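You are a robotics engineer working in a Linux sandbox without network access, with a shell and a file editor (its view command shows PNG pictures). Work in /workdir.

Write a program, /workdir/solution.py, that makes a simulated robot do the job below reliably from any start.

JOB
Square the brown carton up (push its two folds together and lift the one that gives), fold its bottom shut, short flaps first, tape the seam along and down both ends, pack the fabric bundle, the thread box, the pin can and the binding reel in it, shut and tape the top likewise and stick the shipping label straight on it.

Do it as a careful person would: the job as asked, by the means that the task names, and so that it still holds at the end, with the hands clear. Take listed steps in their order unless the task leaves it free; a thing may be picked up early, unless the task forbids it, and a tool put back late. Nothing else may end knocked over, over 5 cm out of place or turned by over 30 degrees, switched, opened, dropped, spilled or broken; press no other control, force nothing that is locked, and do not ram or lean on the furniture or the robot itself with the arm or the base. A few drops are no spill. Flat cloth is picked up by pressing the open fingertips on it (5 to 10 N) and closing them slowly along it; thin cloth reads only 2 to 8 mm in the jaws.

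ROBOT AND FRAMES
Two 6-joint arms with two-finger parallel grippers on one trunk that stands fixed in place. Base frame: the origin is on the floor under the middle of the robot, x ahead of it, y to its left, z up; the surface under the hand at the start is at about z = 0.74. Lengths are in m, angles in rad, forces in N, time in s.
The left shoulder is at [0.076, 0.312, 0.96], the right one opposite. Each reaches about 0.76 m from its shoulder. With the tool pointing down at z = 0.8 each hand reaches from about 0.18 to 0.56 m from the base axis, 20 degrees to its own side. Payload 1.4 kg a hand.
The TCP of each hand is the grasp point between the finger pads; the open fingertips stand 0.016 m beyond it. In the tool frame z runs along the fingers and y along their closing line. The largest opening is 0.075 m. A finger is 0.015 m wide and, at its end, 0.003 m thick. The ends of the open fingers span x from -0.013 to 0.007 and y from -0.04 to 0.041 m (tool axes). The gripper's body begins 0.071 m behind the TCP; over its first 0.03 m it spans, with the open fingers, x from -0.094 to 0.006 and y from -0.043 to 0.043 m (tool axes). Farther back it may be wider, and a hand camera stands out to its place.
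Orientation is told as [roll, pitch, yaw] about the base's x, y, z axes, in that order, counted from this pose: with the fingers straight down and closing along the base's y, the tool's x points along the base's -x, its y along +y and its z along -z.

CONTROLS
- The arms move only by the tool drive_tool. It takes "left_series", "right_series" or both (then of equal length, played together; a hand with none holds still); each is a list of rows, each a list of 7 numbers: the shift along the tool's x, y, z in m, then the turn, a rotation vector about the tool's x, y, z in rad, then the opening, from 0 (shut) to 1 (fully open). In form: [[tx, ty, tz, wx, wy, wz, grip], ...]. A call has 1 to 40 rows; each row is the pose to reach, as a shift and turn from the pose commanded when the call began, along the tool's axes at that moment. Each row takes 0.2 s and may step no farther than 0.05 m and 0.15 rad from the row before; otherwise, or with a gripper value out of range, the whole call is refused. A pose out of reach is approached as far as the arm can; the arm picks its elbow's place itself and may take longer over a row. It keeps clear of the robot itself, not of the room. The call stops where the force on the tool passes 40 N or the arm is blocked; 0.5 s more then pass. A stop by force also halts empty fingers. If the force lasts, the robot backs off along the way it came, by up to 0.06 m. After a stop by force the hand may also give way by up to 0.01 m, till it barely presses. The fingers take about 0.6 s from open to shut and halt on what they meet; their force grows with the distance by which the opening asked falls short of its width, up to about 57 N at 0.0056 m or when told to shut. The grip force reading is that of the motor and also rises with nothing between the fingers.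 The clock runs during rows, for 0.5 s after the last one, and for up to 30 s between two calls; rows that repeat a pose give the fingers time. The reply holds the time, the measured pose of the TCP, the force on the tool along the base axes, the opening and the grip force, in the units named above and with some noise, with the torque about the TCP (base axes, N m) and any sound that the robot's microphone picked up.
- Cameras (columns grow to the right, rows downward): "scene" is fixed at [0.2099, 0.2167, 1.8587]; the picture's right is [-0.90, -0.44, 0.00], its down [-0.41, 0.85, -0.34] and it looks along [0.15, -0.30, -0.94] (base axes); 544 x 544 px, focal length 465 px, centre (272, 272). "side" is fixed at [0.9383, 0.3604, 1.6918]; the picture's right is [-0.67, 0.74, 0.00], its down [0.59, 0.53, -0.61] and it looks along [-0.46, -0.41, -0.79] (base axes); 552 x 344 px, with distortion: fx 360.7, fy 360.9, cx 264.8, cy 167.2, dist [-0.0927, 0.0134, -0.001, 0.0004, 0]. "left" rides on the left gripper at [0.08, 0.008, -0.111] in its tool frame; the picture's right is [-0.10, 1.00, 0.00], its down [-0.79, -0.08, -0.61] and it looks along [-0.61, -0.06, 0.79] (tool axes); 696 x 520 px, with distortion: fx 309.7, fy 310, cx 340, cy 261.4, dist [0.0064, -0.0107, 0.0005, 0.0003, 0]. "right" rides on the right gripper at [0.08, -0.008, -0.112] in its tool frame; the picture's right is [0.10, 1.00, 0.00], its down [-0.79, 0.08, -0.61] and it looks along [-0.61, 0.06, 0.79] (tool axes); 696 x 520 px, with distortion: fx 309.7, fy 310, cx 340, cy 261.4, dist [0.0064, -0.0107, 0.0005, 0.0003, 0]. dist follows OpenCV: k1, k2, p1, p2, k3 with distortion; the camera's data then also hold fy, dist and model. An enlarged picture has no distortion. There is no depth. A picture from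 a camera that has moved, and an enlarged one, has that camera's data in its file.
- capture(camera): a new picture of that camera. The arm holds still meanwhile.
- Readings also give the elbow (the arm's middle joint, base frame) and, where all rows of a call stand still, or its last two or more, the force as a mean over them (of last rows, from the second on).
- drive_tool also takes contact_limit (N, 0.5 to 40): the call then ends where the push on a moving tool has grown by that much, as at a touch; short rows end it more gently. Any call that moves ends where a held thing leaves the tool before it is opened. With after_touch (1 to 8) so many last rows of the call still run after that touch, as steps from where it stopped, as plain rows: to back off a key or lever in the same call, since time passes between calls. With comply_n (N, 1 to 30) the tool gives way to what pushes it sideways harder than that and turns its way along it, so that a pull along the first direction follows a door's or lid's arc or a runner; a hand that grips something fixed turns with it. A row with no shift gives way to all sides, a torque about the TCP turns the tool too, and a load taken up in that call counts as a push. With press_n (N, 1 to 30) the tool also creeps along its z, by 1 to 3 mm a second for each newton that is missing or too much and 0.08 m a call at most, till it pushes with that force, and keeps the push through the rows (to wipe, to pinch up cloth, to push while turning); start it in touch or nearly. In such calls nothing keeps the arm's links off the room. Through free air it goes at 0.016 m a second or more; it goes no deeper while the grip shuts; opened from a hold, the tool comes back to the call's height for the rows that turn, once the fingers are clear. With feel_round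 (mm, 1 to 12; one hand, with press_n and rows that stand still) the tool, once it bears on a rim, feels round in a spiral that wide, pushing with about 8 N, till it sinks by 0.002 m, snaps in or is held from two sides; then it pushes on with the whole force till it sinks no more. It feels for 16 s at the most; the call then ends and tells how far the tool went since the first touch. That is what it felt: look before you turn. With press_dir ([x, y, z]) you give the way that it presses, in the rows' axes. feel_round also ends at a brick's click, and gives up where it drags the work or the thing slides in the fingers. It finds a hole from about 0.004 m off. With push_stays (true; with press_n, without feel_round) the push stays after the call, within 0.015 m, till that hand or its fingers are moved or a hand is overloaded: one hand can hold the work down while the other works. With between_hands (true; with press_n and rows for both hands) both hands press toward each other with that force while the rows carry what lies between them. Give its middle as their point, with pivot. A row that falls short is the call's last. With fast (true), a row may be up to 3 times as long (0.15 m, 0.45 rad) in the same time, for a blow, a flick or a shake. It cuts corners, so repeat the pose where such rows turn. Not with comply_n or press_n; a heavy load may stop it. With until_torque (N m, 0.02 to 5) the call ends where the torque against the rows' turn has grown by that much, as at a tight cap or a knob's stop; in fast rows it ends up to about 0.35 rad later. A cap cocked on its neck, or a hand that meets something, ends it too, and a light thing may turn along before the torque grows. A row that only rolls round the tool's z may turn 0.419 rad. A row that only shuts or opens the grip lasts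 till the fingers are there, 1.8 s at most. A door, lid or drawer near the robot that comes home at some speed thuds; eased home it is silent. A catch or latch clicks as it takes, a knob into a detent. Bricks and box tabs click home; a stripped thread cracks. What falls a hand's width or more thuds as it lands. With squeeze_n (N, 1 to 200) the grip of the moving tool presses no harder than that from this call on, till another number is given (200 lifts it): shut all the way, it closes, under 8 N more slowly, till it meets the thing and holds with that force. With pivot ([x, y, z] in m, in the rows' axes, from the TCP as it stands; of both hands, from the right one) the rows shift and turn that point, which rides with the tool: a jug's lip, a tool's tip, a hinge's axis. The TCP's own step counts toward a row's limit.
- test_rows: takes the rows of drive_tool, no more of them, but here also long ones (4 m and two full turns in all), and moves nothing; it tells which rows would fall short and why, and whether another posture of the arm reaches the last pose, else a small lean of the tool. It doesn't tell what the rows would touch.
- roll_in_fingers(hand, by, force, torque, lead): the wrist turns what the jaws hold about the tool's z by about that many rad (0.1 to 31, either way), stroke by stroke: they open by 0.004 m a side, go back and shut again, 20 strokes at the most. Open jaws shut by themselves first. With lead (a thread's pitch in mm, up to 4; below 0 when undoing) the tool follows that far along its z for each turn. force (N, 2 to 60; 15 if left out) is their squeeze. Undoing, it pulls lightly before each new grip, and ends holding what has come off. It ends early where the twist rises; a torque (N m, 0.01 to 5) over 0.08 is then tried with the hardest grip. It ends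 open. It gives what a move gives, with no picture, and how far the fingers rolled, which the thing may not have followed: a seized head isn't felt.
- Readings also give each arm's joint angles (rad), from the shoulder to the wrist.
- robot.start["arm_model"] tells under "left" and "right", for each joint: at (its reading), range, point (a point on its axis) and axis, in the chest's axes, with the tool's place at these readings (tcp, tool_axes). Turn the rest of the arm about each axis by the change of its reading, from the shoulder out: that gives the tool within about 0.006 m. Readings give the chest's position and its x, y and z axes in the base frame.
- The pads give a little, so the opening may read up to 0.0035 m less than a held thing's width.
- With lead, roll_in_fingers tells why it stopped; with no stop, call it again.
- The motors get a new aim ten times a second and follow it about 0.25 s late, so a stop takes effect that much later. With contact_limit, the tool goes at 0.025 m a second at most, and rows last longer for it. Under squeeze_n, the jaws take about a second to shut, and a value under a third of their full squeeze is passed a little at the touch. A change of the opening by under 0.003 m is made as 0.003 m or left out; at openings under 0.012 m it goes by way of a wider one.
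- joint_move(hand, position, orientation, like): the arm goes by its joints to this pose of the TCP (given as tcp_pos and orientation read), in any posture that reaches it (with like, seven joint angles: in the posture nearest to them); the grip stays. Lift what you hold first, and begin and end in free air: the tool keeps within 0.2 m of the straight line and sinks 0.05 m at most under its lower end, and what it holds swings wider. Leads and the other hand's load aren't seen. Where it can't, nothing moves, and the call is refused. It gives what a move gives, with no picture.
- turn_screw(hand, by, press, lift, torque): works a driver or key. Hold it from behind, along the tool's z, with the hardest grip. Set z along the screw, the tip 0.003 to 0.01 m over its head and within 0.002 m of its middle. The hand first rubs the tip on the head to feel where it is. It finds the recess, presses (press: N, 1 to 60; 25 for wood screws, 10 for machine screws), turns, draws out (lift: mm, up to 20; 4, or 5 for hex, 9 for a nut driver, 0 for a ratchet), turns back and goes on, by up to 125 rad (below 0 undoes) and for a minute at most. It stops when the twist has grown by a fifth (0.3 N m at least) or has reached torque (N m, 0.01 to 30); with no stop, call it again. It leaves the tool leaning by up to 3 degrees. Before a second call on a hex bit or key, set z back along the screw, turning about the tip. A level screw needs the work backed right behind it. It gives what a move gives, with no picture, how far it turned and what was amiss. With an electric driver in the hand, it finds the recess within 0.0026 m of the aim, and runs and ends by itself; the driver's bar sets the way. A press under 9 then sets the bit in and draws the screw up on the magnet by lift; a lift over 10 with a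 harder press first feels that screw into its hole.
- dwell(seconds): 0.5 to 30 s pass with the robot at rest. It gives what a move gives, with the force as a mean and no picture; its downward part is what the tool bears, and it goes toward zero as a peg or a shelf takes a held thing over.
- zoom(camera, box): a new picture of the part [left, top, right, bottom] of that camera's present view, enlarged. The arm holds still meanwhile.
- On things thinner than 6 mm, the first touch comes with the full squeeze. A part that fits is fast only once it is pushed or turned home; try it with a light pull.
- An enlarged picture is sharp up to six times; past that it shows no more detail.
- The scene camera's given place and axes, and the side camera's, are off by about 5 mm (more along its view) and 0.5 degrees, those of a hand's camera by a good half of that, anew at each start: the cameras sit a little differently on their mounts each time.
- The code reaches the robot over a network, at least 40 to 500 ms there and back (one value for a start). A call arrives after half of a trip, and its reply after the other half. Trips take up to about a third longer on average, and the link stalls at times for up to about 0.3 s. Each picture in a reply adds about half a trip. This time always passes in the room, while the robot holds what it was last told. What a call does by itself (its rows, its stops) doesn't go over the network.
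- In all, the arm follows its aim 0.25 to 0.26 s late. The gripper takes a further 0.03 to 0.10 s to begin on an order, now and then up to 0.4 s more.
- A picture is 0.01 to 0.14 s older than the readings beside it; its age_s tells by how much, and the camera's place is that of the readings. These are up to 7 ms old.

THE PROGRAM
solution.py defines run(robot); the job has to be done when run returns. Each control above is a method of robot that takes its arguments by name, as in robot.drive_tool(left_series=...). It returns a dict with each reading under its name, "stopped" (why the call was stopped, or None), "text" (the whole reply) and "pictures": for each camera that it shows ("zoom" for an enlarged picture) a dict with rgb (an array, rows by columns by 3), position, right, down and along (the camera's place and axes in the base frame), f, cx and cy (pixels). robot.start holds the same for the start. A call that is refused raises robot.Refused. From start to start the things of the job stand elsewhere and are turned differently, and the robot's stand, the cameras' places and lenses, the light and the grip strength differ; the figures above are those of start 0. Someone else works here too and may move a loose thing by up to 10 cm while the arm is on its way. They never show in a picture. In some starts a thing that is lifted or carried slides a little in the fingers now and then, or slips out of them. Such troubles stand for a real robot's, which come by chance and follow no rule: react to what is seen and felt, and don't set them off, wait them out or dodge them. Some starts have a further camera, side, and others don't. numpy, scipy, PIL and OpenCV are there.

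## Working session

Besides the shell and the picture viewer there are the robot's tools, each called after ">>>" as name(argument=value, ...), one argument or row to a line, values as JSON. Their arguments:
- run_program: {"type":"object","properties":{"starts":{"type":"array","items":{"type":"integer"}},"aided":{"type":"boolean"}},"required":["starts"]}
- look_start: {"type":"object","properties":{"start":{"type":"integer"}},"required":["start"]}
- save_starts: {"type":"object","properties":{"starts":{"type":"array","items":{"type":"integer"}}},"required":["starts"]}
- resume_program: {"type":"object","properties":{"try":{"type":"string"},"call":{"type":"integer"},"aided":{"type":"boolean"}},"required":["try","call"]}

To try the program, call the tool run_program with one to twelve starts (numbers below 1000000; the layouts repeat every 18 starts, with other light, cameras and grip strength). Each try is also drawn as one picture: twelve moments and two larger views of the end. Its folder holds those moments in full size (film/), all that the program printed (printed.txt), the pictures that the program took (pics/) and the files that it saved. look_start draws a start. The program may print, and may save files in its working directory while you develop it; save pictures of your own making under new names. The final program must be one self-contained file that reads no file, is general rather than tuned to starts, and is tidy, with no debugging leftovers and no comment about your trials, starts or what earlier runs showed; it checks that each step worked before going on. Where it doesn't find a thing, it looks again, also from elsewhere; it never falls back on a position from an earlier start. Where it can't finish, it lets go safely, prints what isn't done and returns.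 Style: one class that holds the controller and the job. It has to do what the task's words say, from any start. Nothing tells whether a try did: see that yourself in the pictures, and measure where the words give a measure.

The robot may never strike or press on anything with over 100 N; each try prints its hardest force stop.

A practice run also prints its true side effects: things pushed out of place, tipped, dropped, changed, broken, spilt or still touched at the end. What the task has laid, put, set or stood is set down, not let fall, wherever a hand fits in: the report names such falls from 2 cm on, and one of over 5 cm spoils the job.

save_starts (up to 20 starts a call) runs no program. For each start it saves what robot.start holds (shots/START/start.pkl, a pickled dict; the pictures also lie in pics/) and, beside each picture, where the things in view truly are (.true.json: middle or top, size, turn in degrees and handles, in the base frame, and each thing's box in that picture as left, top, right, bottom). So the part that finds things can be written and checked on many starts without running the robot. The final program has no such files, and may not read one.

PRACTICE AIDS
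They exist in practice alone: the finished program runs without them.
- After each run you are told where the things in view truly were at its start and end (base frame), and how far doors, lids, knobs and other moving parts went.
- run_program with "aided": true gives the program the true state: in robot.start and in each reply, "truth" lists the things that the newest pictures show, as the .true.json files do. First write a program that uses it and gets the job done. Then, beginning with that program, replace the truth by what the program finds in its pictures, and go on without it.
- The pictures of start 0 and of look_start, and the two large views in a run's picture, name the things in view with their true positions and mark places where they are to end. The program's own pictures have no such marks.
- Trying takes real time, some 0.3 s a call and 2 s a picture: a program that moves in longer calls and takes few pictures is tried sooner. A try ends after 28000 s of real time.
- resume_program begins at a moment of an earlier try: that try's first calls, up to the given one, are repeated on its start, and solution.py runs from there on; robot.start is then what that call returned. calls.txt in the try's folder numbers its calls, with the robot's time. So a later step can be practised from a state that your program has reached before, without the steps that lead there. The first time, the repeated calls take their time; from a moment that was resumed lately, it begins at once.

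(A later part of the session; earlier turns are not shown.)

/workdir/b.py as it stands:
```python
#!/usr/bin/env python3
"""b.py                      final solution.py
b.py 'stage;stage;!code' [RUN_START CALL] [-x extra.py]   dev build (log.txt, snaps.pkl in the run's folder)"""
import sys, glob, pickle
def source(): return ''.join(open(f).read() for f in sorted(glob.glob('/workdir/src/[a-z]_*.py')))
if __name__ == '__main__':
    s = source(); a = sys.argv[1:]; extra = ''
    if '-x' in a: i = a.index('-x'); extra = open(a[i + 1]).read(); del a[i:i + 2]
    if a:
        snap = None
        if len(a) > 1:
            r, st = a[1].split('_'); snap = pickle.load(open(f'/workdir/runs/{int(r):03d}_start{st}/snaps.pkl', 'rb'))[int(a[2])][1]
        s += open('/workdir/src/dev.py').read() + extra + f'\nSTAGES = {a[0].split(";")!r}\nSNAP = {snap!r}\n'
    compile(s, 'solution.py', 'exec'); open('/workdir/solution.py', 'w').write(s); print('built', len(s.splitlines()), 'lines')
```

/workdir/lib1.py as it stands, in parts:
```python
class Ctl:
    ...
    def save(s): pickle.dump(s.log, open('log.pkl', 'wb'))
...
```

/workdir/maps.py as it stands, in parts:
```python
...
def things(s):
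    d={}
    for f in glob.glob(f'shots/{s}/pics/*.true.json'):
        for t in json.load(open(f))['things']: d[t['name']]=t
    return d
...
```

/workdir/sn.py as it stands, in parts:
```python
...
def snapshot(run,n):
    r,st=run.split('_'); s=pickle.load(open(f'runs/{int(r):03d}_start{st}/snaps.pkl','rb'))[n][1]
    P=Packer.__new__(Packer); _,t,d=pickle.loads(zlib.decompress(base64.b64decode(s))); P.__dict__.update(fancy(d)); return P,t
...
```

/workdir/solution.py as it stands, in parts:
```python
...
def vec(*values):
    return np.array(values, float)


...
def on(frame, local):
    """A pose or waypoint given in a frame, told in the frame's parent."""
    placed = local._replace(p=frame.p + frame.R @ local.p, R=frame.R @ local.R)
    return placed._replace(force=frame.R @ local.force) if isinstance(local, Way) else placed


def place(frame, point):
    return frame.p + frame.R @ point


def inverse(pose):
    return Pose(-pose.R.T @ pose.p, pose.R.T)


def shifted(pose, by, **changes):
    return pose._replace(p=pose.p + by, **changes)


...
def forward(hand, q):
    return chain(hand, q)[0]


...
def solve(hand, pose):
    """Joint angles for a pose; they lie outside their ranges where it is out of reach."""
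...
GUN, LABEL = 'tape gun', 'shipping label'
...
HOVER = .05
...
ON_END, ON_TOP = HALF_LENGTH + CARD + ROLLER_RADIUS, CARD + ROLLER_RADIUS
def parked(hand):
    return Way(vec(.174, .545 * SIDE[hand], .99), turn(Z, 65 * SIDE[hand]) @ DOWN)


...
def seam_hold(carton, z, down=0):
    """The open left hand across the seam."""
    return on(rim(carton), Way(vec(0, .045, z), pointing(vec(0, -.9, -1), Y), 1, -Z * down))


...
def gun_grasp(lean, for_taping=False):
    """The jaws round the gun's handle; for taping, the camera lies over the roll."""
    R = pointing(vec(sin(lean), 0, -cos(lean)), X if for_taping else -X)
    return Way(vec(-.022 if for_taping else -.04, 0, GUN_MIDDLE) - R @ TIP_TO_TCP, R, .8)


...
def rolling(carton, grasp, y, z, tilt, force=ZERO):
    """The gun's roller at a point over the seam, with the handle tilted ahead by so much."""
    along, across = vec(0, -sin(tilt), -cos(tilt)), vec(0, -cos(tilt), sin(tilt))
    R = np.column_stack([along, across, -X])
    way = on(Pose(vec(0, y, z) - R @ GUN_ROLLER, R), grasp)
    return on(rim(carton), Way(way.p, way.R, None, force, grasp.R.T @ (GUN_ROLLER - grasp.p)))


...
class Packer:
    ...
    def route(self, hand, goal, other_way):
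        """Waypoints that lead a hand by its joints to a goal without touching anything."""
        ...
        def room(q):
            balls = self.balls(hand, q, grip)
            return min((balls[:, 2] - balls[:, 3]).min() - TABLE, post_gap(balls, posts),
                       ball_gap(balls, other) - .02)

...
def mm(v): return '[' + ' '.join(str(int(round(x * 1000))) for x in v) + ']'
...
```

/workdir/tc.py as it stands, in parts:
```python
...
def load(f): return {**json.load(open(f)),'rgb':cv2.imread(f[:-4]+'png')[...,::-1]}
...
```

>>> run_program(
  starts=[270,216,265,266,268,269,274],
  aided=true,
)

```text
start 270: the program ran to its end; ended at 481 s after 241 calls; force stops 0; side effects: none; picture: runs/102_start270/film.png
truly, at the start (base frame, m): brown carton middle [0.461, 0.054, 0.742], turned -98.0 degrees; fabric bundle middle [0.379, 0.241, 0.756], turned -48.0 degrees; brown carton inside top [0.424, 0.059, 0.821], turned -98.0 degrees; thread box middle [0.493, 0.341, 0.755], turned -98.0 degrees; pin can middle [0.317, -0.277, 0.753], turned -61.0 degrees; binding reel middle [0.306, -0.437, 0.757], turned 66.0 degrees; shipping label middle [0.575, 0.243, 0.815], turned -98.0 degrees; brown carton back bottom flap middle [0.358, -0.09, 0.751], turned to 0.0 degrees (shut 90.0, open 0.0); brown carton back wall middle [0.441, -0.1, 0.751], turned to 178.0 degrees (shut 90.0, open 0.0); brown carton front bottom flap middle [0.378, 0.065, 0.742], turned to 0.0 degrees (shut 90.0, open 0.0); brown carton left bottom flap middle [0.385, 0.088, 0.748], turned to 0.0 degrees (shut 90.0, open 0.0); brown carton left wall middle [0.464, 0.078, 0.748], turned to 2.0 degrees (shut 90.0, open 0.0); brown carton back top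 flap middle [0.523, -0.111, 0.751], turned to 0.0 degrees (shut 90.0, open 0.0); brown carton front top flap middle [0.544, 0.043, 0.742], turned to 0.0 degrees (shut 90.0, open 0.0); brown carton left top flap middle [0.543, 0.067, 0.748], turned to 0.0 degrees (shut 90.0, open 0.0)
truly, at the end (base frame, m): brown carton middle [0.409, -0.111, 0.862], turned -40.0 degrees; fabric bundle middle [0.407, 0.436, 0.756], turned 90.0 degrees; brown carton inside top [0.46, -0.05, 0.9], turned -40.0 degrees; thread box middle [0.493, 0.341, 0.755], turned -98.0 degrees; pin can middle [0.317, -0.277, 0.753], turned -61.0 degrees; binding reel middle [0.306, -0.437, 0.757], turned 66.0 degrees; shipping label middle [0.575, 0.243, 0.815], turned -98.0 degrees; red tape gun middle [0.424, -0.468, 0.769], turned -81.0 degrees
truly, parts that move: brown carton back bottom flap turns from 90 (shut) to 0 (open) degrees: 0 at the start, -7.1 to 90.3 on the way, 90.3 at the end; brown carton back wall turns from 90 (shut) to 0 (open) degrees: 178 at the start, 45 to 178 on the way, 92.4 at the end; brown carton front bottom flap turns from 90 (shut) to 0 (open) degrees: 0 at the start, -3.2 to 90.3 on the way, 90.3 at the end; brown carton left bottom flap turns from 90 (shut) to 0 (open) degrees: 0 at the start, -0.2 to 144.9 on the way, 90 at the end; brown carton left wall turns from 90 (shut) to 0 (open) degrees: 2 at the start, 2 to 135 on the way, 87.6 at the end; brown carton back top flap turns from 90 (shut) to 0 (open) degrees: 0 at the start, -0.1 to 1.8 on the way, 0.4 at the end; brown carton front top flap turns from 90 (shut) to 0 (open) degrees: 0 at the start, -3.9 to 2.4 on the way, 1.2 at the end; brown carton left top flap turns from 90 (shut) to 0 (open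) degrees: 0 at the start, -1.2 to 0.1 on the way, -1.1 at the end
make_room 64 the fabric bundle has moved
Trying again, as the fabric bundle has moved.

start 216: the program ran to its end; ended at 516 s after 229 calls; force stops 0; side effects: none; picture: runs/102_start216/film.png
truly, at the start (base frame, m): brown carton middle [0.461, 0.054, 0.742], turned -98.0 degrees; fabric bundle middle [0.379, 0.241, 0.756], turned -48.0 degrees; brown carton inside top [0.424, 0.059, 0.821], turned -98.0 degrees; thread box middle [0.493, 0.341, 0.755], turned -98.0 degrees; pin can middle [0.317, -0.277, 0.753], turned -61.0 degrees; binding reel middle [0.306, -0.437, 0.757], turned 66.0 degrees; shipping label middle [0.575, 0.243, 0.815], turned -98.0 degrees; brown carton back bottom flap middle [0.358, -0.09, 0.751], turned to 0.0 degrees (shut 90.0, open 0.0); brown carton back wall middle [0.441, -0.1, 0.751], turned to 178.0 degrees (shut 90.0, open 0.0); brown carton front bottom flap middle [0.378, 0.065, 0.742], turned to 0.0 degrees (shut 90.0, open 0.0); brown carton left bottom flap middle [0.385, 0.088, 0.748], turned to 0.0 degrees (shut 90.0, open 0.0); brown carton back top flap middle [0.523, -0.111, 0.751], turned to 0.0 degrees (shut 90.0, open 0.0); brown carton left wall middle [0.464, 0.078, 0.748], turned to 2.0 degrees (shut 90.0, open 0.0); brown carton front top flap middle [0.544, 0.043, 0.742], turned to 0.0 degrees (shut 90.0, open 0.0); brown carton left top flap middle [0.543, 0.067, 0.748], turned to 0.0 degrees (shut 90.0, open 0.0); red tape gun middle [0.54, -0.334, 0.769], turned 2.0 degrees
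truly, at the end (base frame, m): brown carton middle [0.411, -0.112, 0.862], turned -40.0 degrees; fabric bundle middle [0.567, 0.432, 0.756], turned 120.0 degrees; brown carton inside top [0.462, -0.051, 0.9], turned -40.0 degrees; thread box middle [0.493, 0.341, 0.755], turned -98.0 degrees; pin can middle [0.317, -0.277, 0.753], turned -61.0 degrees; binding reel middle [0.306, -0.437, 0.757], turned 66.0 degrees; shipping label middle [0.575, 0.243, 0.815], turned -98.0 degrees; red tape gun middle [0.424, -0.472, 0.769], turned -81.0 degrees
truly, parts that move: brown carton back bottom flap turns from 90 (shut) to 0 (open) degrees: 0 at the start, -7.2 to 90.3 on the way, 90.3 at the end; brown carton back wall turns from 90 (shut) to 0 (open) degrees: 178 at the start, 45 to 178 on the way, 92.5 at the end; brown carton front bottom flap turns from 90 (shut) to 0 (open) degrees: 0 at the start, -1.5 to 90.3 on the way, 90.3 at the end; brown carton left bottom flap turns from 90 (shut) to 0 (open) degrees: 0 at the start, 0 to 145.6 on the way, 90 at the end; brown carton back top flap turns from 90 (shut) to 0 (open) degrees: 0 at the start, -0.4 to 3.7 on the way, 0.9 at the end; brown carton left wall turns from 90 (shut) to 0 (open) degrees: 2 at the start, 2 to 135 on the way, 87.5 at the end; brown carton front top flap turns from 90 (shut) to 0 (open) degrees: 0 at the start, -4 to 2.4 on the way, 1 at the end; brown carton left top flap turns from 90 (shut) to 0 (open) degrees: 0 at the start, -1.3 to 0.1 on the way, -1.3 at the end

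start 265: the program ran to its end; ended at 530 s after 258 calls; force stops 0; side effects: none; picture: runs/102_start265/film.png
truly, at the start (base frame, m): brown carton middle [0.491, -0.038, 0.742], turned -88.0 degrees; fabric bundle middle [0.422, 0.314, 0.756], turned -84.0 degrees; brown carton inside top [0.454, -0.039, 0.821], turned -88.0 degrees; thread box middle [0.502, 0.275, 0.755], turned -89.0 degrees; pin can middle [0.34, -0.222, 0.753], turned -51.0 degrees; binding reel middle [0.329, -0.363, 0.757], turned 93.0 degrees; shipping label middle [0.608, 0.28, 0.815], turned -102.0 degrees; brown carton back bottom flap middle [0.414, -0.197, 0.751], turned to 0.0 degrees (shut 90.0, open 0.0); brown carton front bottom flap middle [0.408, -0.041, 0.742], turned to 0.0 degrees (shut 90.0, open 0.0); brown carton right bottom flap middle [0.419, -0.22, 0.744], turned to -0.0 degrees (shut 90.0, open 0.0); brown carton left bottom flap middle [0.411, -0.017, 0.748], turned to 0.0 degrees (shut 90.0, open 0.0); brown carton back wall middle [0.498, -0.193, 0.751], turned to 178.0 degrees (shut 90.0, open 0.0); brown carton right wall middle [0.498, -0.217, 0.744], turned to 2.0 degrees (shut 90.0, open 0.0); brown carton left wall middle [0.49, -0.014, 0.748], turned to 2.0 degrees (shut 90.0, open 0.0); brown carton back top flap middle [0.581, -0.19, 0.751], turned to 0.0 degrees (shut 90.0, open 0.0); brown carton right top flap middle [0.578, -0.214, 0.744], turned to -0.0 degrees (shut 90.0, open 0.0)
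truly, at the end (base frame, m): brown carton middle [0.427, -0.052, 0.862], turned -37.0 degrees; fabric bundle middle [0.458, 0.401, 0.756], turned -119.0 degrees; brown carton inside top [0.475, 0.011, 0.9], turned -37.0 degrees; thread box middle [0.557, 0.517, 0.755], turned 91.0 degrees; pin can middle [0.34, -0.222, 0.753], turned -51.0 degrees; binding reel middle [0.329, -0.363, 0.757], turned 93.0 degrees; shipping label middle [0.608, 0.28, 0.815], turned -102.0 degrees; red tape gun middle [0.39, -0.497, 0.769], turned -119.0 degrees
truly, parts that move: brown carton back bottom flap turns from 90 (shut) to 0 (open) degrees: 0 at the start, -7.1 to 90.3 on the way, 90.3 at the end; brown carton front bottom flap turns from 90 (shut) to 0 (open) degrees: 0 at the start, -6.3 to 90.3 on the way, 90.3 at the end; brown carton right bottom flap turns from 90 (shut) to 0 (open) degrees: -0 at the start, -0 to 147.4 on the way, 90 at the end; brown carton left bottom flap turns from 90 (shut) to 0 (open) degrees: 0 at the start, -0.5 to 145.8 on the way, 90 at the end; brown carton back wall turns from 90 (shut) to 0 (open) degrees: 178 at the start, 45 to 178 on the way, 92.2 at the end; brown carton right wall turns from 90 (shut) to 0 (open) degrees: 2 at the start, 2 to 135 on the way, 87.8 at the end; brown carton left wall turns from 90 (shut) to 0 (open) degrees: 2 at the start, 2 to 135 on the way, 87.8 at the end; brown carton back top flap turns from 90 (shut) to 0 (open) degrees: 0 at the start, -0.2 to 4 on the way, 1.2 at the end

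start 266: the program ran to its end; ended at 531 s after 234 calls; force stops 0; side effects: none; picture: runs/102_start266/film.png
truly, at the start (base frame, m): brown carton middle [0.516, 0.067, 0.742], turned -67.0 degrees; fabric bundle middle [0.509, 0.45, 0.756], turned 23.0 degrees; brown carton inside top [0.481, 0.053, 0.821], turned -67.0 degrees; thread box middle [0.574, 0.257, 0.755], turned -94.0 degrees; pin can middle [0.399, -0.131, 0.753], turned 34.0 degrees; binding reel middle [0.38, -0.292, 0.757], turned -103.0 degrees; shipping label middle [0.696, 0.252, 0.815], turned -69.0 degrees; brown carton front bottom flap middle [0.439, 0.035, 0.742], turned to 0.0 degrees (shut 90.0, open 0.0); brown carton left bottom flap middle [0.433, 0.059, 0.748], turned to 0.0 degrees (shut 90.0, open 0.0); brown carton back bottom flap middle [0.499, -0.109, 0.751], turned to 0.0 degrees (shut 90.0, open 0.0); brown carton left wall middle [0.507, 0.089, 0.748], turned to 2.0 degrees (shut 90.0, open 0.0); brown carton right bottom flap middle [0.511, -0.129, 0.744], turned to -0.0 degrees (shut 90.0, open 0.0); brown carton left top flap middle [0.58, 0.12, 0.748], turned to 0.0 degrees (shut 90.0, open 0.0); brown carton front top flap middle [0.593, 0.099, 0.742], turned to 0.0 degrees (shut 90.0, open 0.0); brown carton back wall middle [0.576, -0.077, 0.751], turned to 178.0 degrees (shut 90.0, open 0.0); label feeder middle [0.72, 0.262, 0.777], turned -69.0 degrees
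truly, at the end (base frame, m): brown carton middle [0.401, -0.052, 0.862], turned -38.0 degrees; fabric bundle middle [0.509, 0.45, 0.756], turned 23.0 degrees; brown carton inside top [0.451, 0.01, 0.9], turned -38.0 degrees; thread box middle [0.55, 0.354, 0.755], turned -83.0 degrees; pin can middle [0.562, -0.393, 0.753], turned -56.0 degrees; binding reel middle [0.38, -0.292, 0.757], turned -103.0 degrees; shipping label middle [0.696, 0.252, 0.815], turned -69.0 degrees; red tape gun middle [0.454, -0.445, 0.769], turned -98.0 degrees
truly, parts that move: brown carton front bottom flap turns from 90 (shut) to 0 (open) degrees: 0 at the start, -4.4 to 90.3 on the way, 90.3 at the end; brown carton left bottom flap turns from 90 (shut) to 0 (open) degrees: 0 at the start, 0 to 145.8 on the way, 90 at the end; brown carton back bottom flap turns from 90 (shut) to 0 (open) degrees: 0 at the start, -7.3 to 90.3 on the way, 90.3 at the end; brown carton left wall turns from 90 (shut) to 0 (open) degrees: 2 at the start, 2 to 135 on the way, 87.6 at the end; brown carton right bottom flap turns from 90 (shut) to 0 (open) degrees: -0 at the start, -0.2 to 144.8 on the way, 88.7 at the end; brown carton left top flap turns from 90 (shut) to 0 (open) degrees: 0 at the start, -1.3 to 0.1 on the way, -1.2 at the end; brown carton front top flap turns from 90 (shut) to 0 (open) degrees: 0 at the start, -3 to 2.2 on the way, 1.2 at the end; brown carton back wall turns from 90 (shut) to 0 (open) degrees: 178 at the start, 45 to 178 on the way, 92.4 at the end

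start 268: the program ran to its end; ended at 544 s after 248 calls; force stops 0; side effects: none; picture: runs/102_start268/film.png
truly, at the start (base frame, m): brown carton middle [0.484, 0.08, 0.742], turned -98.0 degrees; fabric bundle middle [0.419, 0.29, 0.756], turned -94.0 degrees; brown carton inside top [0.447, 0.085, 0.821], turned -98.0 degrees; thread box middle [0.508, 0.275, 0.755], turned -104.0 degrees; pin can middle [0.347, -0.233, 0.753], turned -98.0 degrees; binding reel middle [0.34, -0.339, 0.757], turned -108.0 degrees; shipping label middle [0.599, 0.268, 0.815], turned -98.0 degrees; brown carton back bottom flap middle [0.38, -0.063, 0.751], turned to 0.0 degrees (shut 90.0, open 0.0); brown carton back wall middle [0.462, -0.075, 0.751], turned to 178.0 degrees (shut 90.0, open 0.0); brown carton left bottom flap middle [0.408, 0.114, 0.748], turned to 0.0 degrees (shut 90.0, open 0.0); brown carton front bottom flap middle [0.401, 0.091, 0.742], turned to 0.0 degrees (shut 90.0, open 0.0); brown carton back top flap middle [0.545, -0.086, 0.751], turned to 0.0 degrees (shut 90.0, open 0.0); brown carton left wall middle [0.487, 0.103, 0.748], turned to 2.0 degrees (shut 90.0, open 0.0); brown carton front top flap middle [0.566, 0.068, 0.742], turned to 0.0 degrees (shut 90.0, open 0.0); brown carton left top flap middle [0.566, 0.092, 0.748], turned to 0.0 degrees (shut 90.0, open 0.0); label feeder middle [0.624, 0.264, 0.777], turned -98.0 degrees
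truly, at the end (base frame, m): brown carton middle [0.401, -0.078, 0.862], turned -38.0 degrees; fabric bundle middle [0.435, 0.362, 0.756], turned -120.0 degrees; brown carton inside top [0.45, -0.015, 0.9], turned -38.0 degrees; thread box middle [0.532, 0.441, 0.755], turned 120.0 degrees; pin can middle [0.347, -0.233, 0.753], turned -98.0 degrees; binding reel middle [0.34, -0.339, 0.757], turned -108.0 degrees; shipping label middle [0.599, 0.268, 0.815], turned -98.0 degrees; red tape gun middle [0.396, -0.454, 0.769], turned -120.0 degrees
truly, parts that move: brown carton back bottom flap turns from 90 (shut) to 0 (open) degrees: 0 at the start, -7.2 to 90.3 on the way, 90.3 at the end; brown carton back wall turns from 90 (shut) to 0 (open) degrees: 178 at the start, 45 to 178 on the way, 92.4 at the end; brown carton left bottom flap turns from 90 (shut) to 0 (open) degrees: 0 at the start, 0 to 147.4 on the way, 90 at the end; brown carton front bottom flap turns from 90 (shut) to 0 (open) degrees: 0 at the start, -3.9 to 90.3 on the way, 90.3 at the end; brown carton back top flap turns from 90 (shut) to 0 (open) degrees: 0 at the start, -0.2 to 4.9 on the way, 1.2 at the end; brown carton left wall turns from 90 (shut) to 0 (open) degrees: 2 at the start, 2 to 135 on the way, 87.6 at the end; brown carton front top flap turns from 90 (shut) to 0 (open) degrees: 0 at the start, -3.3 to 2.2 on the way, 1.4 at the end; brown carton left top flap turns from 90 (shut) to 0 (open) degrees: 0 at the start, -1.3 to 0.1 on the way, -1.2 at the end

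start 269: the program ran to its end; ended at 519 s after 236 calls; force stops 0; side effects: none; picture: runs/102_start269/film.png
truly, at the start (base frame, m): brown carton middle [0.473, 0.062, 0.742], turned -107.0 degrees; fabric bundle middle [0.392, 0.315, 0.756], turned -156.0 degrees; brown carton inside top [0.437, 0.074, 0.821], turned -107.0 degrees; thread box middle [0.502, 0.271, 0.755], turned -95.0 degrees; pin can middle [0.314, -0.215, 0.753], turned -69.0 degrees; binding reel middle [0.297, -0.307, 0.757], turned -115.0 degrees; shipping label middle [0.596, 0.237, 0.815], turned -97.0 degrees; brown carton back bottom flap middle [0.347, -0.062, 0.751], turned to 0.0 degrees (shut 90.0, open 0.0); brown carton left bottom flap middle [0.404, 0.108, 0.748], turned to 0.0 degrees (shut 90.0, open 0.0); brown carton back wall middle [0.427, -0.087, 0.751], turned to 178.0 degrees (shut 90.0, open 0.0); brown carton right wall middle [0.419, -0.109, 0.744], turned to 2.0 degrees (shut 90.0, open 0.0); brown carton front bottom flap middle [0.393, 0.087, 0.742], turned to 0.0 degrees (shut 90.0, open 0.0); brown carton left wall middle [0.48, 0.085, 0.748], turned to 2.0 degrees (shut 90.0, open 0.0); brown carton right top flap middle [0.495, -0.133, 0.744], turned to -0.0 degrees (shut 90.0, open 0.0); brown carton back top flap middle [0.506, -0.111, 0.751], turned to 0.0 degrees (shut 90.0, open 0.0); brown carton left top flap middle [0.556, 0.061, 0.748], turned to 0.0 degrees (shut 90.0, open 0.0)
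truly, at the end (base frame, m): brown carton middle [0.412, -0.103, 0.862], turned -38.0 degrees; fabric bundle middle [0.392, 0.315, 0.756], turned -156.0 degrees; brown carton inside top [0.461, -0.04, 0.9], turned -38.0 degrees; thread box middle [0.506, 0.343, 0.755], turned -89.0 degrees; pin can middle [0.526, -0.439, 0.753], turned 85.0 degrees; binding reel middle [0.297, -0.307, 0.757], turned -115.0 degrees; shipping label middle [0.596, 0.237, 0.815], turned -97.0 degrees; red tape gun middle [0.352, -0.454, 0.769], turned -110.0 degrees
truly, parts that move: brown carton back bottom flap turns from 90 (shut) to 0 (open) degrees: 0 at the start, -7.7 to 90.3 on the way, 90.3 at the end; brown carton left bottom flap turns from 90 (shut) to 0 (open) degrees: 0 at the start, -0.3 to 145.6 on the way, 90 at the end; brown carton back wall turns from 90 (shut) to 0 (open) degrees: 178 at the start, 45 to 178 on the way, 92.4 at the end; brown carton right wall turns from 90 (shut) to 0 (open) degrees: 2 at the start, 2 to 135 on the way, 87.6 at the end; brown carton front bottom flap turns from 90 (shut) to 0 (open) degrees: 0 at the start, -4 to 90.3 on the way, 90.3 at the end; brown carton left wall turns from 90 (shut) to 0 (open) degrees: 2 at the start, 2 to 135 on the way, 87.6 at the end; brown carton right top flap turns from 90 (shut) to 0 (open) degrees: -0 at the start, -0 to 0.9 on the way, 0.7 at the end; brown carton back top flap turns from 90 (shut) to 0 (open) degrees: 0 at the start, -0.6 to 2.3 on the way, -0 at the end

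start 274: the program ran to its end; ended at 473 s after 217 calls; force stops 0; side effects: none; picture: runs/102_start274/film.png
truly, at the start (base frame, m): brown carton middle [0.449, 0.078, 0.742], turned -89.0 degrees; fabric bundle middle [0.431, 0.345, 0.756], turned -139.0 degrees; brown carton inside top [0.411, 0.078, 0.821], turned -89.0 degrees; thread box middle [0.568, 0.265, 0.755], turned -95.0 degrees; pin can middle [0.378, -0.235, 0.753], turned -85.0 degrees; binding reel middle [0.378, -0.338, 0.757], turned -12.0 degrees; shipping label middle [0.672, 0.247, 0.815], turned -115.0 degrees; brown carton back bottom flap middle [0.368, -0.079, 0.751], turned to 0.0 degrees (shut 90.0, open 0.0); brown carton back wall middle [0.451, -0.077, 0.751], turned to 178.0 degrees (shut 90.0, open 0.0); brown carton front bottom flap middle [0.366, 0.077, 0.742], turned to 0.0 degrees (shut 90.0, open 0.0); brown carton left bottom flap middle [0.369, 0.101, 0.748], turned to 0.0 degrees (shut 90.0, open 0.0); brown carton left wall middle [0.449, 0.102, 0.748], turned to 2.0 degrees (shut 90.0, open 0.0); brown carton back top flap middle [0.534, -0.076, 0.751], turned to 0.0 degrees (shut 90.0, open 0.0); brown carton front top flap middle [0.532, 0.08, 0.742], turned to 0.0 degrees (shut 90.0, open 0.0); brown carton left top flap middle [0.528, 0.103, 0.748], turned to 0.0 degrees (shut 90.0, open 0.0); red tape gun middle [0.599, -0.28, 0.769], turned 1.0 degrees
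truly, at the end (base frame, m): brown carton middle [0.415, -0.079, 0.862], turned -38.0 degrees; fabric bundle middle [0.431, 0.345, 0.756], turned -139.0 degrees; brown carton inside top [0.464, -0.016, 0.9], turned -38.0 degrees; thread box middle [0.568, 0.265, 0.755], turned -95.0 degrees; pin can middle [0.378, -0.237, 0.753], turned -85.0 degrees; binding reel middle [0.378, -0.338, 0.757], turned -12.0 degrees; shipping label middle [0.672, 0.247, 0.815], turned -115.0 degrees; red tape gun middle [0.45, -0.453, 0.769], turned -120.0 degrees
truly, parts that move: brown carton back bottom flap turns from 90 (shut) to 0 (open) degrees: 0 at the start, -7.8 to 90.3 on the way, 90.3 at the end; brown carton back wall turns from 90 (shut) to 0 (open) degrees: 178 at the start, 45 to 178 on the way, 92.2 at the end; brown carton front bottom flap turns from 90 (shut) to 0 (open) degrees: 0 at the start, -5.5 to 90.3 on the way, 90.3 at the end; brown carton left bottom flap turns from 90 (shut) to 0 (open) degrees: 0 at the start, 0 to 143.2 on the way, 90 at the end; brown carton left wall turns from 90 (shut) to 0 (open) degrees: 2 at the start, 2 to 135 on the way, 87.8 at the end; brown carton back top flap turns from 90 (shut) to 0 (open) degrees: 0 at the start, -0.5 to 3.6 on the way, 0.9 at the end; brown carton front top flap turns from 90 (shut) to 0 (open) degrees: 0 at the start, -2.8 to 2.4 on the way, 1.3 at the end; brown carton left top flap turns from 90 (shut) to 0 (open) degrees: 0 at the start, -1.3 to 0.1 on the way, -1.3 at the end
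```

```bash
cd /workdir && export OMP_NUM_THREADS=1 && for s in 265 266 268 269 270 274; do echo $s; grep -E "^[0-9]+ (push|open_carton)" runs/102_start$s/log.txt | cut -c1-150 | tail -n +3; done; grep -A70 "== tape" runs/102_start270/log.txt | cut -c1-130
```

```text
265
130 push  l[472 162 742] e[3 4 7] r1 o38.0 r[475 -198 742] e[-1 6 2] r0 o0.0 C[485 -20 746] y1 t0 s2  
131 push  l[467 161 761] e[-2 4 -5] r0 o38.0 r[475 -197 742] e[-1 6 2] r1 o0.0 C[483 -20 755] y2 t3 s2  
132 push  l[468 158 790] e[-1 5 -5] r1 o38.0 r[476 -196 742] e[-1 8 2] r1 o0.0 C[483 -21 770] y2 t8 s2  
133 push  l[468 151 819] e[-1 4 -6] r1 o37.8 r[475 -194 742] e[-1 10 2] r1 o0.0 C[483 -23 784] y2 t12 s2  
134 push  l[469 124 858] e[0 -14 3] r2 o38.0 r[475 -194 742] e[-1 10 2] r1 o0.0 C[483 -37 806] y2 t35 s38  
135 open_carton  l[475 -79 939] e[2 -9 -2] r2 o38.0 r[475 -205 744] e[-1 4 4] r1 o0.0 C[486 -146 843] y1 t103 s103  
136 open_carton  l[468 138 841] e[-1 0 -1] r0 o38.0 r[475 -205 742] e[-1 4 2] r1 o0.0 C[484 -36 798] y1 t32 s32  
137 open_carton  l[470 162 882] e[1 -1 -1] r0 o38.0 r[478 -231 779] e[1 3 -1] r1 o0.0 C[484 -4 787] y1 t0 s34  
266
106 push  l[478 181 743] e[1 5 7] r0 o37.0 r[501 -180 740] e[-1 4 0] r1 o0.0 C[490 3 746] y5 t0 s2  
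107 push  l[474 180 761] e[-3 5 -5] r1 o37.0 r[501 -180 741] e[-1 5 1] r1 o0.0 C[487 3 754] y6 t3 s2  
108 push  l[473 176 788] e[-4 5 -8] r1 o37.0 r[501 -178 740] e[-2 7 0] r1 o0.0 C[488 2 768] y6 t7 s2  
109 push  l[474 170 819] e[-4 6 -7] r1 o37.0 r[501 -176 740] e[-1 8 0] r1 o0.0 C[488 -1 784] y6 t12 s2  
110 push  l[476 149 851] e[-3 -7 -5] r1 o37.2 r[501 -177 741] e[-1 8 1] r1 o0.0 C[489 -11 800] y6 t32 s34  
111 open_carton  l[491 -62 942] e[-2 -10 2] r2 o37.0 r[501 -187 741] e[-1 3 1] r0 o0.0 C[498 -126 842] y4 t104 s105  
112 open_carton  l[478 157 843] e[-1 1 1] r0 o37.0 r[502 -188 740] e[-1 2 0] r1 o0.0 C[491 -12 795] y4 t30 s30  
113 open_carton  l[479 181 881] e[0 0 -1] r0 o37.0 r[501 -214 777] e[-2 1 -3] r1 o0.0 C[489 16 786] y4 t0 s32  
268
119 push  l[473 161 744] e[0 3 7] r0 o38.1 r[468 -201 739] e[-1 3 -1] r0 o0.0 C[466 -22 746] y-1 t0 s2  
120 push  l[471 160 762] e[-2 3 -5] r1 o38.1 r[467 -201 740] e[-2 3 0] r0 o0.0 C[464 -22 756] y0 t3 s2  
121 push  l[471 157 792] e[-2 4 -5] r1 o38.1 r[467 -199 740] e[-2 5 0] r1 o0.0 C[464 -23 770] y0 t8 s2  
122 push  l[472 150 822] e[-1 4 -5] r1 o38.1 r[467 -198 740] e[-2 6 0] r1 o0.0 C[464 -25 786] y0 t13 s2  
123 push  l[470 134 850] e[-3 -3 -7] r1 o38.1 r[467 -198 740] e[-2 6 0] r1 o0.0 C[464 -34 800] y0 t30 s30  
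124 push  l[470 58 919] e[-3 -66 32] r15 o38.1 r[467 -198 740] e[-2 6 0] r1 o0.0 C[463 -72 837] y1 t62 s64  
125 open_carton  l[470 -80 939] e[-1 -10 -1] r2 o38.1 r[468 -205 742] e[-1 4 2] r1 o0.0 C[462 -147 843] y-1 t103 s104  
126 open_carton  l[472 138 843] e[-1 1 0] r0 o38.1 r[468 -207 739] e[-1 2 -1] r1 o0.0 C[465 -36 795] y-1 t30 s30  
127 open_carton  l[474 162 881] e[1 -1 -1] r0 o38.1 r[469 -234 780] e[0 0 0] r0 o0.0 C[465 -8 785] y-1 t0 s32  
269
108 push  l[460 132 745] e[3 3 8] r1 o38.2 r[458 -229 740] e[0 4 0] r1 o0.0 C[462 -51 746] y0 t0 s2  
109 push  l[455 131 762] e[-2 3 -5] r1 o38.2 r[459 -228 741] e[0 5 1] r1 o0.0 C[460 -51 755] y1 t3 s2  
110 push  l[456 127 792] e[-1 3 -5] r1 o38.2 r[459 -226 741] e[0 6 1] r1 o0.0 C[461 -52 770] y1 t7 s2  
111 push  l[457 121 821] e[-1 4 -5] r1 o38.2 r[459 -225 741] e[0 8 1] r1 o0.0 C[461 -54 785] y1 t12 s2  
112 push  l[457 90 867] e[0 -18 10] r4 o38.2 r[459 -225 741] e[0 8 1] r1 o0.0 C[462 -70 808] y1 t38 s40  
113 open_carton  l[460 -108 941] e[1 -8 1] r2 o38.2 r[457 -234 742] e[-2 4 2] r1 o0.0 C[462 -176 843] y0 t102 s103  
114 open_carton  l[458 109 843] e[0 1 0] r0 o38.2 r[458 -235 741] e[-1 3 1] r1 o0.0 C[461 -66 795] y0 t30 s30  
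115 open_carton  l[457 135 882] e[0 1 -1] r0 o38.2 r[458 -261 780] e[-1 2 0] r0 o0.0 C[461 -38 785] y0 t0 s32  
270
112 push  l[442 147 744] e[3 6 8] r1 o38.0 r[445 -217 741] e[-2 3 1] r1 o0.0 C[448 -40 746] y1 t0 s2  
113 push  l[438 146 761] e[-1 6 -5] r1 o38.0 r[446 -217 741] e[-1 4 1] r1 o0.0 C[446 -40 754] y1 t3 s2  
114 push  l[438 142 789] e[-1 6 -7] r1 o38.0 r[445 -215 741] e[-2 6 1] r1 o0.0 C[446 -40 768] y1 t7 s2  
115 push  l[439 135 822] e[-1 6 -4] r1 o38.0 r[445 -214 741] e[-2 7 1] r1 o0.0 C[448 -43 786] y1 t13 s2  
116 push  l[442 108 860] e[3 -12 4] r2 o38.0 r[445 -214 741] e[-2 7 1] r1 o0.0 C[448 -57 806] y0 t36 s38  
117 open_carton  l[446 -95 939] e[2 -8 -1] r2 o38.0 r[445 -222 742] e[-2 4 2] r1 o0.0 C[448 -166 843] y-1 t103 s104  
118 open_carton  l[439 123 843] e[0 2 0] r1 o38.0 r[446 -223 740] e[-1 3 0] r1 o0.0 C[448 -56 796] y0 t31 s31  
119 open_carton  l[441 145 880] e[1 0 -2] r0 o38.0 r[448 -250 781] e[1 1 1] r0 o0.0 C[448 -26 786] y0 t0 s33  
274
87 push  l[486 157 744] e[6 4 10] r1 o37.6 r[478 -205 741] e[-3 4 1] r1 o0.0 C[490 -25 747] y0 t1 s2  
88 push  l[480 156 761] e[0 4 -4] r0 o37.6 r[478 -204 741] e[-3 5 1] r1 o0.0 C[488 -25 754] y0 t3 s2  
89 push  l[479 151 788] e[-1 3 -7] r1 o37.6 r[478 -202 742] e[-3 7 2] r1 o0.0 C[487 -26 768] y0 t8 s2  
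90 push  l[480 145 818] e[-1 4 -7] r1 o37.6 r[479 -199 742] e[-2 10 2] r1 o0.0 C[488 -27 784] y0 t12 s2  
91 push  l[481 116 863] e[0 -17 8] r3 o37.7 r[478 -200 742] e[-3 8 2] r1 o0.0 C[488 -44 807] y0 t37 s39  
92 open_carton  l[481 -84 940] e[0 -8 0] r2 o37.7 r[479 -211 742] e[-2 2 2] r1 o0.0 C[488 -149 843] y0 t102 s103  
93 open_carton  l[479 136 841] e[-1 3 -2] r0 o37.6 r[479 -211 741] e[-2 3 1] r1 o0.0 C[488 -38 794] y0 t30 s30  
94 open_carton  l[478 158 882] e[-2 0 -1] r1 o37.6 r[479 -235 776] e[-2 3 -4] r1 o0.0 C[488 -10 786] y0 t0 s32  
== tape @204
205   SEEN tape gun [426 -458] y-80 true [423 -459 769] y-82.0 t0
206 travel  r[399 -416 803] e[-2 -2 -1] r0 o60.0 C[462 -52 862] y50 t90 s88 lb89 fb47 bb46 
207   like 0.79 [-6 0 0]
208 pick  r[392 -415 753] e[-3 -1 -1] r0 o60.0 C[462 -52 862] y50 t90 s88 lb89 fb47 bb46 
209 grip  r[392 -415 752] e[-2 -1 -2] r0 o21.7 C[462 -52 862] y50 t90 s88 lb89 fb47 bb46 
210 pick  r[391 -416 803] e[-3 -2 0] r1 o21.7 C[462 -52 862] y50 t90 s88 lb89 fb47 bb46 
211 travel  l[424 -16 980] e[0 3 0] r0 o74.9 C[462 -52 862] y50 t90 s88 lb89 fb47 bb46 
212 hold_seam  l[420 -17 904] e[-3 2 -6] r1 o74.5 C[462 -52 862] y50 t90 s88 lb90 fb90 bb90 
213 travel  r[571 -143 853] e[-6 1 -2] r1 o21.7 C[462 -52 862] y50 t90 s88 lb90 fb90 bb90 
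214   hub [1.3 0.3 2.2]
215 roll  r[547 -124 851] e[-2 -3 -4] r1 o21.7 C[462 -52 862] y50 t90 s88 lb90 fb90 bb90  ROLLER [-3 -118 -54]
216 roll  r[547 -124 892] e[-4 -5 -9] r2 o21.7 C[462 -52 862] y50 t90 s88 lb90 fb90 bb90 heard: rip, rip  ROLLER [-7 -117 -13]
217 roll  r[548 -119 917] e[-4 0 -2] r2 o21.7 C[462 -52 862] y50 t90 s88 lb90 fb90 bb90  ROLLER [-2 -114 12]
218 roll  r[525 -101 922] e[-26 18 -4] r5 o21.7 C[462 -52 862] y50 t90 s88 lb90 fb90 bb90  ROLLER [-3 -85 16]
219 roll  r[479 -61 919] e[3 -4 -2] r1 o21.7 C[462 -52 862] y50 t90 s88 lb90 fb90 bb90 heard: rip, rip, rip  ROLLER [-1 -24 14]
220 end_tape  l[426 -16 945] e[0 0 -1] r0 o74.9 C[462 -52 862] y50 t90 s88 lb90 fb90 bb90 
221 end_tape  l[451 40 935] e[-1 0 -1] r1 o1.1 C[462 -52 862] y50 t90 s88 lb90 fb90 bb90 
222 end_tape  l[451 41 906] e[-1 2 -3] r1 o0.0 C[462 -52 862] y50 t90 s88 lb90 fb90 bb90 
223 roll  r[415 -7 924] e[21 -17 3] r9 o21.7 C[462 -52 862] y50 t90 s88 lb90 fb90 bb90 heard: rip, rip, rip, rip, rip 
224 roll  r[396 6 924] e[3 -5 3] r1 o21.7 C[462 -52 862] y50 t90 s88 lb90 fb90 bb90 heard: rip  ROLLER [-2 82 18]
225 roll  r[368 33 905] e[-1 3 -4] r1 o21.7 C[462 -52 862] y50 t90 s88 lb90 fb90 bb90 heard: rip  ROLLER [1 122 -1]
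226 roll  r[373 20 891] e[2 -9 -2] r2 o21.7 C[462 -52 862] y50 t90 s88 lb90 fb90 bb90 heard: rip  ROLLER [-6 110 -14]
227 roll  r[372 20 845] e[2 -9 -1] r1 o21.7 C[462 -52 862] y50 t90 s88 lb90 fb90 bb90 heard: rip  ROLLER [-6 110 -61]
228 roll  r[377 27 856] e[9 -4 13] r3 o21.7 C[462 -52 862] y50 t90 s88 lb90 fb90 bb90  ROLLER [2 110 -49]
229 roll  r[383 36 865] e[15 5 22] r4 o21.7 C[462 -52 862] y50 t90 s88 lb90 fb90 bb90 heard: snap  ROLLER [13 111 -40]
230 roll  r[346 48 848] e[-1 -1 -3] r0 o21.7 C[462 -52 862] y50 t90 s88 lb90 fb90 bb90  ROLLER [-1 148 -58]
231 cut_tape  r[348 48 951] e[1 0 -5] r1 o21.7 C[462 -52 862] y50 t90 s88 lb90 fb90 bb90 
232 cut_tape  l[452 40 945] e[-1 0 0] r1 o22.4 C[462 -52 862] y50 t90 s88 lb90 fb90 bb90 
233 travel  l[176 545 990] e[2 0 0] r0 o22.4 C[462 -52 862] y50 t90 s88 lb90 fb90 bb90 
234 cut_tape  r[575 -142 953] e[-2 -2 -2] r0 o21.7 C[462 -52 862] y50 t90 s88 lb90 fb90 bb90 
235 travel  r[393 -421 799] e[-4 2 -3] r1 o21.7 C[462 -52 862] y50 t90 s88 lb90 fb90 bb90 
236 put  r[396 -425 755] e[0 -2 3] r1 o21.7 C[462 -52 862] y50 t90 s88 lb90 fb90 bb90 
237 put  r[394 -425 753] e[-2 -2 1] r1 o21.7 C[462 -52 862] y50 t90 s88 lb90 fb90 bb90 
238 grip  r[394 -425 753] e[-2 -2 1] r1 o59.7 C[462 -52 862] y50 t90 s88 lb90 fb90 bb90 
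239 put  r[396 -424 803] e[0 -1 1] r1 o59.7 C[462 -52 862] y50 t90 s88 lb90 fb90 bb90 
240 travel  r[175 -544 990] e[1 1 0] r0 o59.7 C[462 -52 862] y50 t90 s88 lb90 fb90 bb90 
241   SEEN C[459 -48 862] y50.5 s90.0 up(90, 90, 90, 90) fit 0.77 true C[462 -52 862] y50 t90 s88 lb90 fb90 bb90 0s
241   taped 1.00
== end @241
```

```bash
cd /workdir && export OMP_NUM_THREADS=1 && cp final_100.py solution.py && grep -H "== tape" runs/102_*/log.txt; cat > t_g1.py <<'E'
from sn import *
for run,n in (('102_270',204),):
    P,t=snapshot(run,n)
    g=gun_grasp(15,True); gun=P.things.pop(GUN); P.load['right']=GUN,g
    P.way['left']=seam_hold(P.carton,.004)
    a=shifted(on(gun,g),Z*HOVER,grip=0); b=rolling(P.carton,g,-ON_END-.035,-.05,0); c=rolling(P.carton,g,-.15,.05,0)._replace(grip=0)
    for s,e,o in ((a,b,P.way['left']),(c,a,parked('left'))):
        P.way['right']=s; r=P.route('right',e,o); print('vias',len(r)-1)
        K=[solve('right',w) for w in [s]+r]
        for p,q in zip(K,K[1:]):
            for u in np.linspace(0,1,9):
                w=forward('right',p+(q-p)*u); G=on(w,inverse(g)); print((p+(q-p)*u).round(2),'tip',mm(w.p),'com',mm(place(G,vec(.05,.01,.029))),'x',G.R[:,0].round(2),'z',G.R[:,2].round(2))
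E
python3 t_g1.py; python3 - <<'E'
from PIL import Image; import numpy as np, glob
Image.fromarray(np.vstack([np.hstack([np.array(Image.open(f'/workdir/runs/102_start{s}/room.png')) for s in r]) for r in ((270,265),(266,268),(269,274))])).save('/workdir/v/m.png')
E
```

```text
runs/102_start216/log.txt:== tape @193
runs/102_start265/log.txt:== tape @222
runs/102_start266/log.txt:== tape @198
runs/102_start268/log.txt:== tape @212
runs/102_start269/log.txt:== tape @200
runs/102_start270/log.txt:== tape @204
runs/102_start274/log.txt:== tape @179
vias 1
[-0.08  0.42  2.08  0.58  1.82 -1.83] tip [403 -413 804] com [425 -478 819] x [ 0.18 -0.98 -0.  ] z [-0. -0.  1.]
[-0.07  0.39  2.06  0.63  1.82 -1.83] tip [402 -413 816] com [424 -478 831] x [ 0.18 -0.98 -0.  ] z [ 0. -0.  1.]
[-0.07  0.35  2.05  0.67  1.82 -1.83] tip [401 -412 828] com [423 -477 844] x [ 0.18 -0.98 -0.  ] z [ 0. -0.  1.]
[-0.07  0.32  2.03  0.72  1.82 -1.83] tip [400 -411 841] com [422 -476 856] x [ 0.18 -0.98 -0.  ] z [ 0. -0.  1.]
[-0.07  0.29  2.02  0.77  1.82 -1.83] tip [398 -410 853] com [419 -475 869] x [ 0.18 -0.98 -0.  ] z [ 0. -0.  1.]
[-0.07  0.26  2.    0.81  1.82 -1.82] tip [395 -410 866] com [417 -474 882] x [ 0.18 -0.98 -0.  ] z [ 0. -0.  1.]
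[-0.06  0.23  1.99  0.86  1.82 -1.82] tip [392 -409 879] com [414 -474 894] x [ 0.18 -0.98 -0.  ] z [ 0. -0.  1.]
[-0.06  0.2   1.97  0.91  1.82 -1.82] tip [388 -408 891] com [410 -473 907] x [ 0.18 -0.98 -0.  ] z [ 0. -0.  1.]
[-0.06  0.17  1.96  0.95  1.82 -1.82] tip [384 -407 904] com [406 -472 919] x [ 0.18 -0.98  0.  ] z [-0. -0.  1.]
[-0.06  0.17  1.96  0.95  1.82 -1.82] tip [384 -407 904] com [406 -472 919] x [ 0.18 -0.98  0.  ] z [-0. -0.  1.]
[-0.05  0.2   1.91  0.83  1.69 -1.63] tip [423 -383 901] com [432 -452 909] x [ 0.03 -0.99 -0.13] z [-0.19 -0.13  0.97]
[-0.03  0.23  1.86  0.71  1.56 -1.43] tip [462 -355 904] com [462 -426 901] x [-0.07 -0.95 -0.3 ] z [-0.37 -0.25  0.89]
[-0.02  0.26  1.81  0.58  1.43 -1.24] tip [501 -324 913] com [494 -392 896] x [-0.11 -0.87 -0.49] z [-0.51 -0.37  0.78]
[-0.01  0.29  1.76  0.46  1.3  -1.05] tip [536 -290 928] com [526 -353 897] x [-0.12 -0.74 -0.67] z [-0.62 -0.47  0.63]
[ 0.01  0.33  1.71  0.34  1.17 -0.86] tip [566 -255 950] com [557 -308 905] x [-0.09 -0.57 -0.82] z [-0.68 -0.56  0.47]
[ 0.02  0.36  1.66  0.21  1.04 -0.66] tip [589 -219 977] com [583 -261 922] x [-0.04 -0.38 -0.92] z [-0.7  -0.64  0.3 ]
[ 0.04  0.39  1.61  0.09  0.9  -0.47] tip [604 -183 1008] com [600 -214 945] x [-0.01 -0.18 -0.98] z [-0.69 -0.71  0.14]
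[ 0.05  0.42  1.56 -0.03  0.77 -0.28] tip [609 -150 1040] com [607 -169 972] x [ 0.  0. -1.] z [-0.63 -0.77 -0.  ]
vias 1
[ 0.05  0.43  1.16  0.37  0.78 -0.28] tip [608 -149 1140] com [605 -167 1072] x [ 0.  0. -1.] z [-0.63 -0.77 -0.  ]
[ 0.04  0.41  1.26  0.41  0.91 -0.47] tip [613 -183 1087] com [609 -213 1024] x [-0.01 -0.19 -0.98] z [-0.69 -0.71  0.14]
[ 0.02  0.4   1.37  0.46  1.04 -0.67] tip [606 -220 1035] com [599 -262 980] x [-0.04 -0.38 -0.92] z [-0.71 -0.64  0.3 ]
[ 0.    0.39  1.48  0.5   1.17 -0.86] tip [589 -257 987] com [580 -311 942] x [-0.08 -0.57 -0.81] z [-0.68 -0.56  0.47]
[-0.01  0.38  1.59  0.55  1.3  -1.06] tip [562 -294 944] com [553 -356 913] x [-0.11 -0.74 -0.66] z [-0.62 -0.47  0.63]
[-0.03  0.37  1.69  0.59  1.43 -1.25] tip [528 -329 909] com [521 -397 892] x [-0.11 -0.87 -0.48] z [-0.52 -0.36  0.78]
[-0.04  0.35  1.8   0.64  1.56 -1.45] tip [489 -361 880] com [488 -431 877] x [-0.06 -0.95 -0.29] z [-0.37 -0.25  0.89]
[-0.06  0.34  1.91  0.69  1.69 -1.64] tip [447 -389 859] com [456 -458 867] x [ 0.03 -0.99 -0.12] z [-0.2  -0.13  0.97]
[-0.08  0.33  2.01  0.73  1.82 -1.83] tip [403 -413 844] com [425 -478 859] x [ 0.18 -0.98 -0.  ] z [-0. -0.  1.]
[-0.08  0.33  2.01  0.73  1.82 -1.83] tip [403 -413 844] com [425 -478 859] x [ 0.18 -0.98 -0.  ] z [-0. -0.  1.]
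[-0.08  0.34  2.02  0.71  1.82 -1.83] tip [403 -413 838] com [425 -478 854] x [ 0.18 -0.98 -0.  ] z [ 0. -0.  1.]
[-0.08  0.35  2.03  0.69  1.82 -1.83] tip [403 -413 833] com [425 -478 849] x [ 0.18 -0.98 -0.  ] z [-0. -0.  1.]
[-0.08  0.36  2.04  0.67  1.82 -1.83] tip [403 -413 828] com [425 -478 844] x [ 0.18 -0.98 -0.  ] z [ 0. -0.  1.]
[-0.08  0.37  2.04  0.66  1.82 -1.83] tip [403 -413 823] com [425 -478 839] x [ 0.18 -0.98 -0.  ] z [ 0. -0.  1.]
[-0.08  0.38  2.05  0.64  1.82 -1.83] tip [403 -413 818] com [425 -478 834] x [ 0.18 -0.98 -0.  ] z [ 0. -0.  1.]
[-0.08  0.4   2.06  0.62  1.82 -1.83] tip [403 -413 813] com [425 -478 829] x [ 0.18 -0.98 -0.  ] z [-0. -0.  1.]
[-0.08  0.41  2.07  0.6   1.82 -1.83] tip [403 -413 808] com [425 -478 824] x [ 0.18 -0.98 -0.  ] z [ 0. -0.  1.]
[-0.08  0.42  2.08  0.58  1.82 -1.83] tip [403 -413 804] com [425 -478 819] x [ 0.18 -0.98 -0.  ] z [-0. -0.  1.]
```

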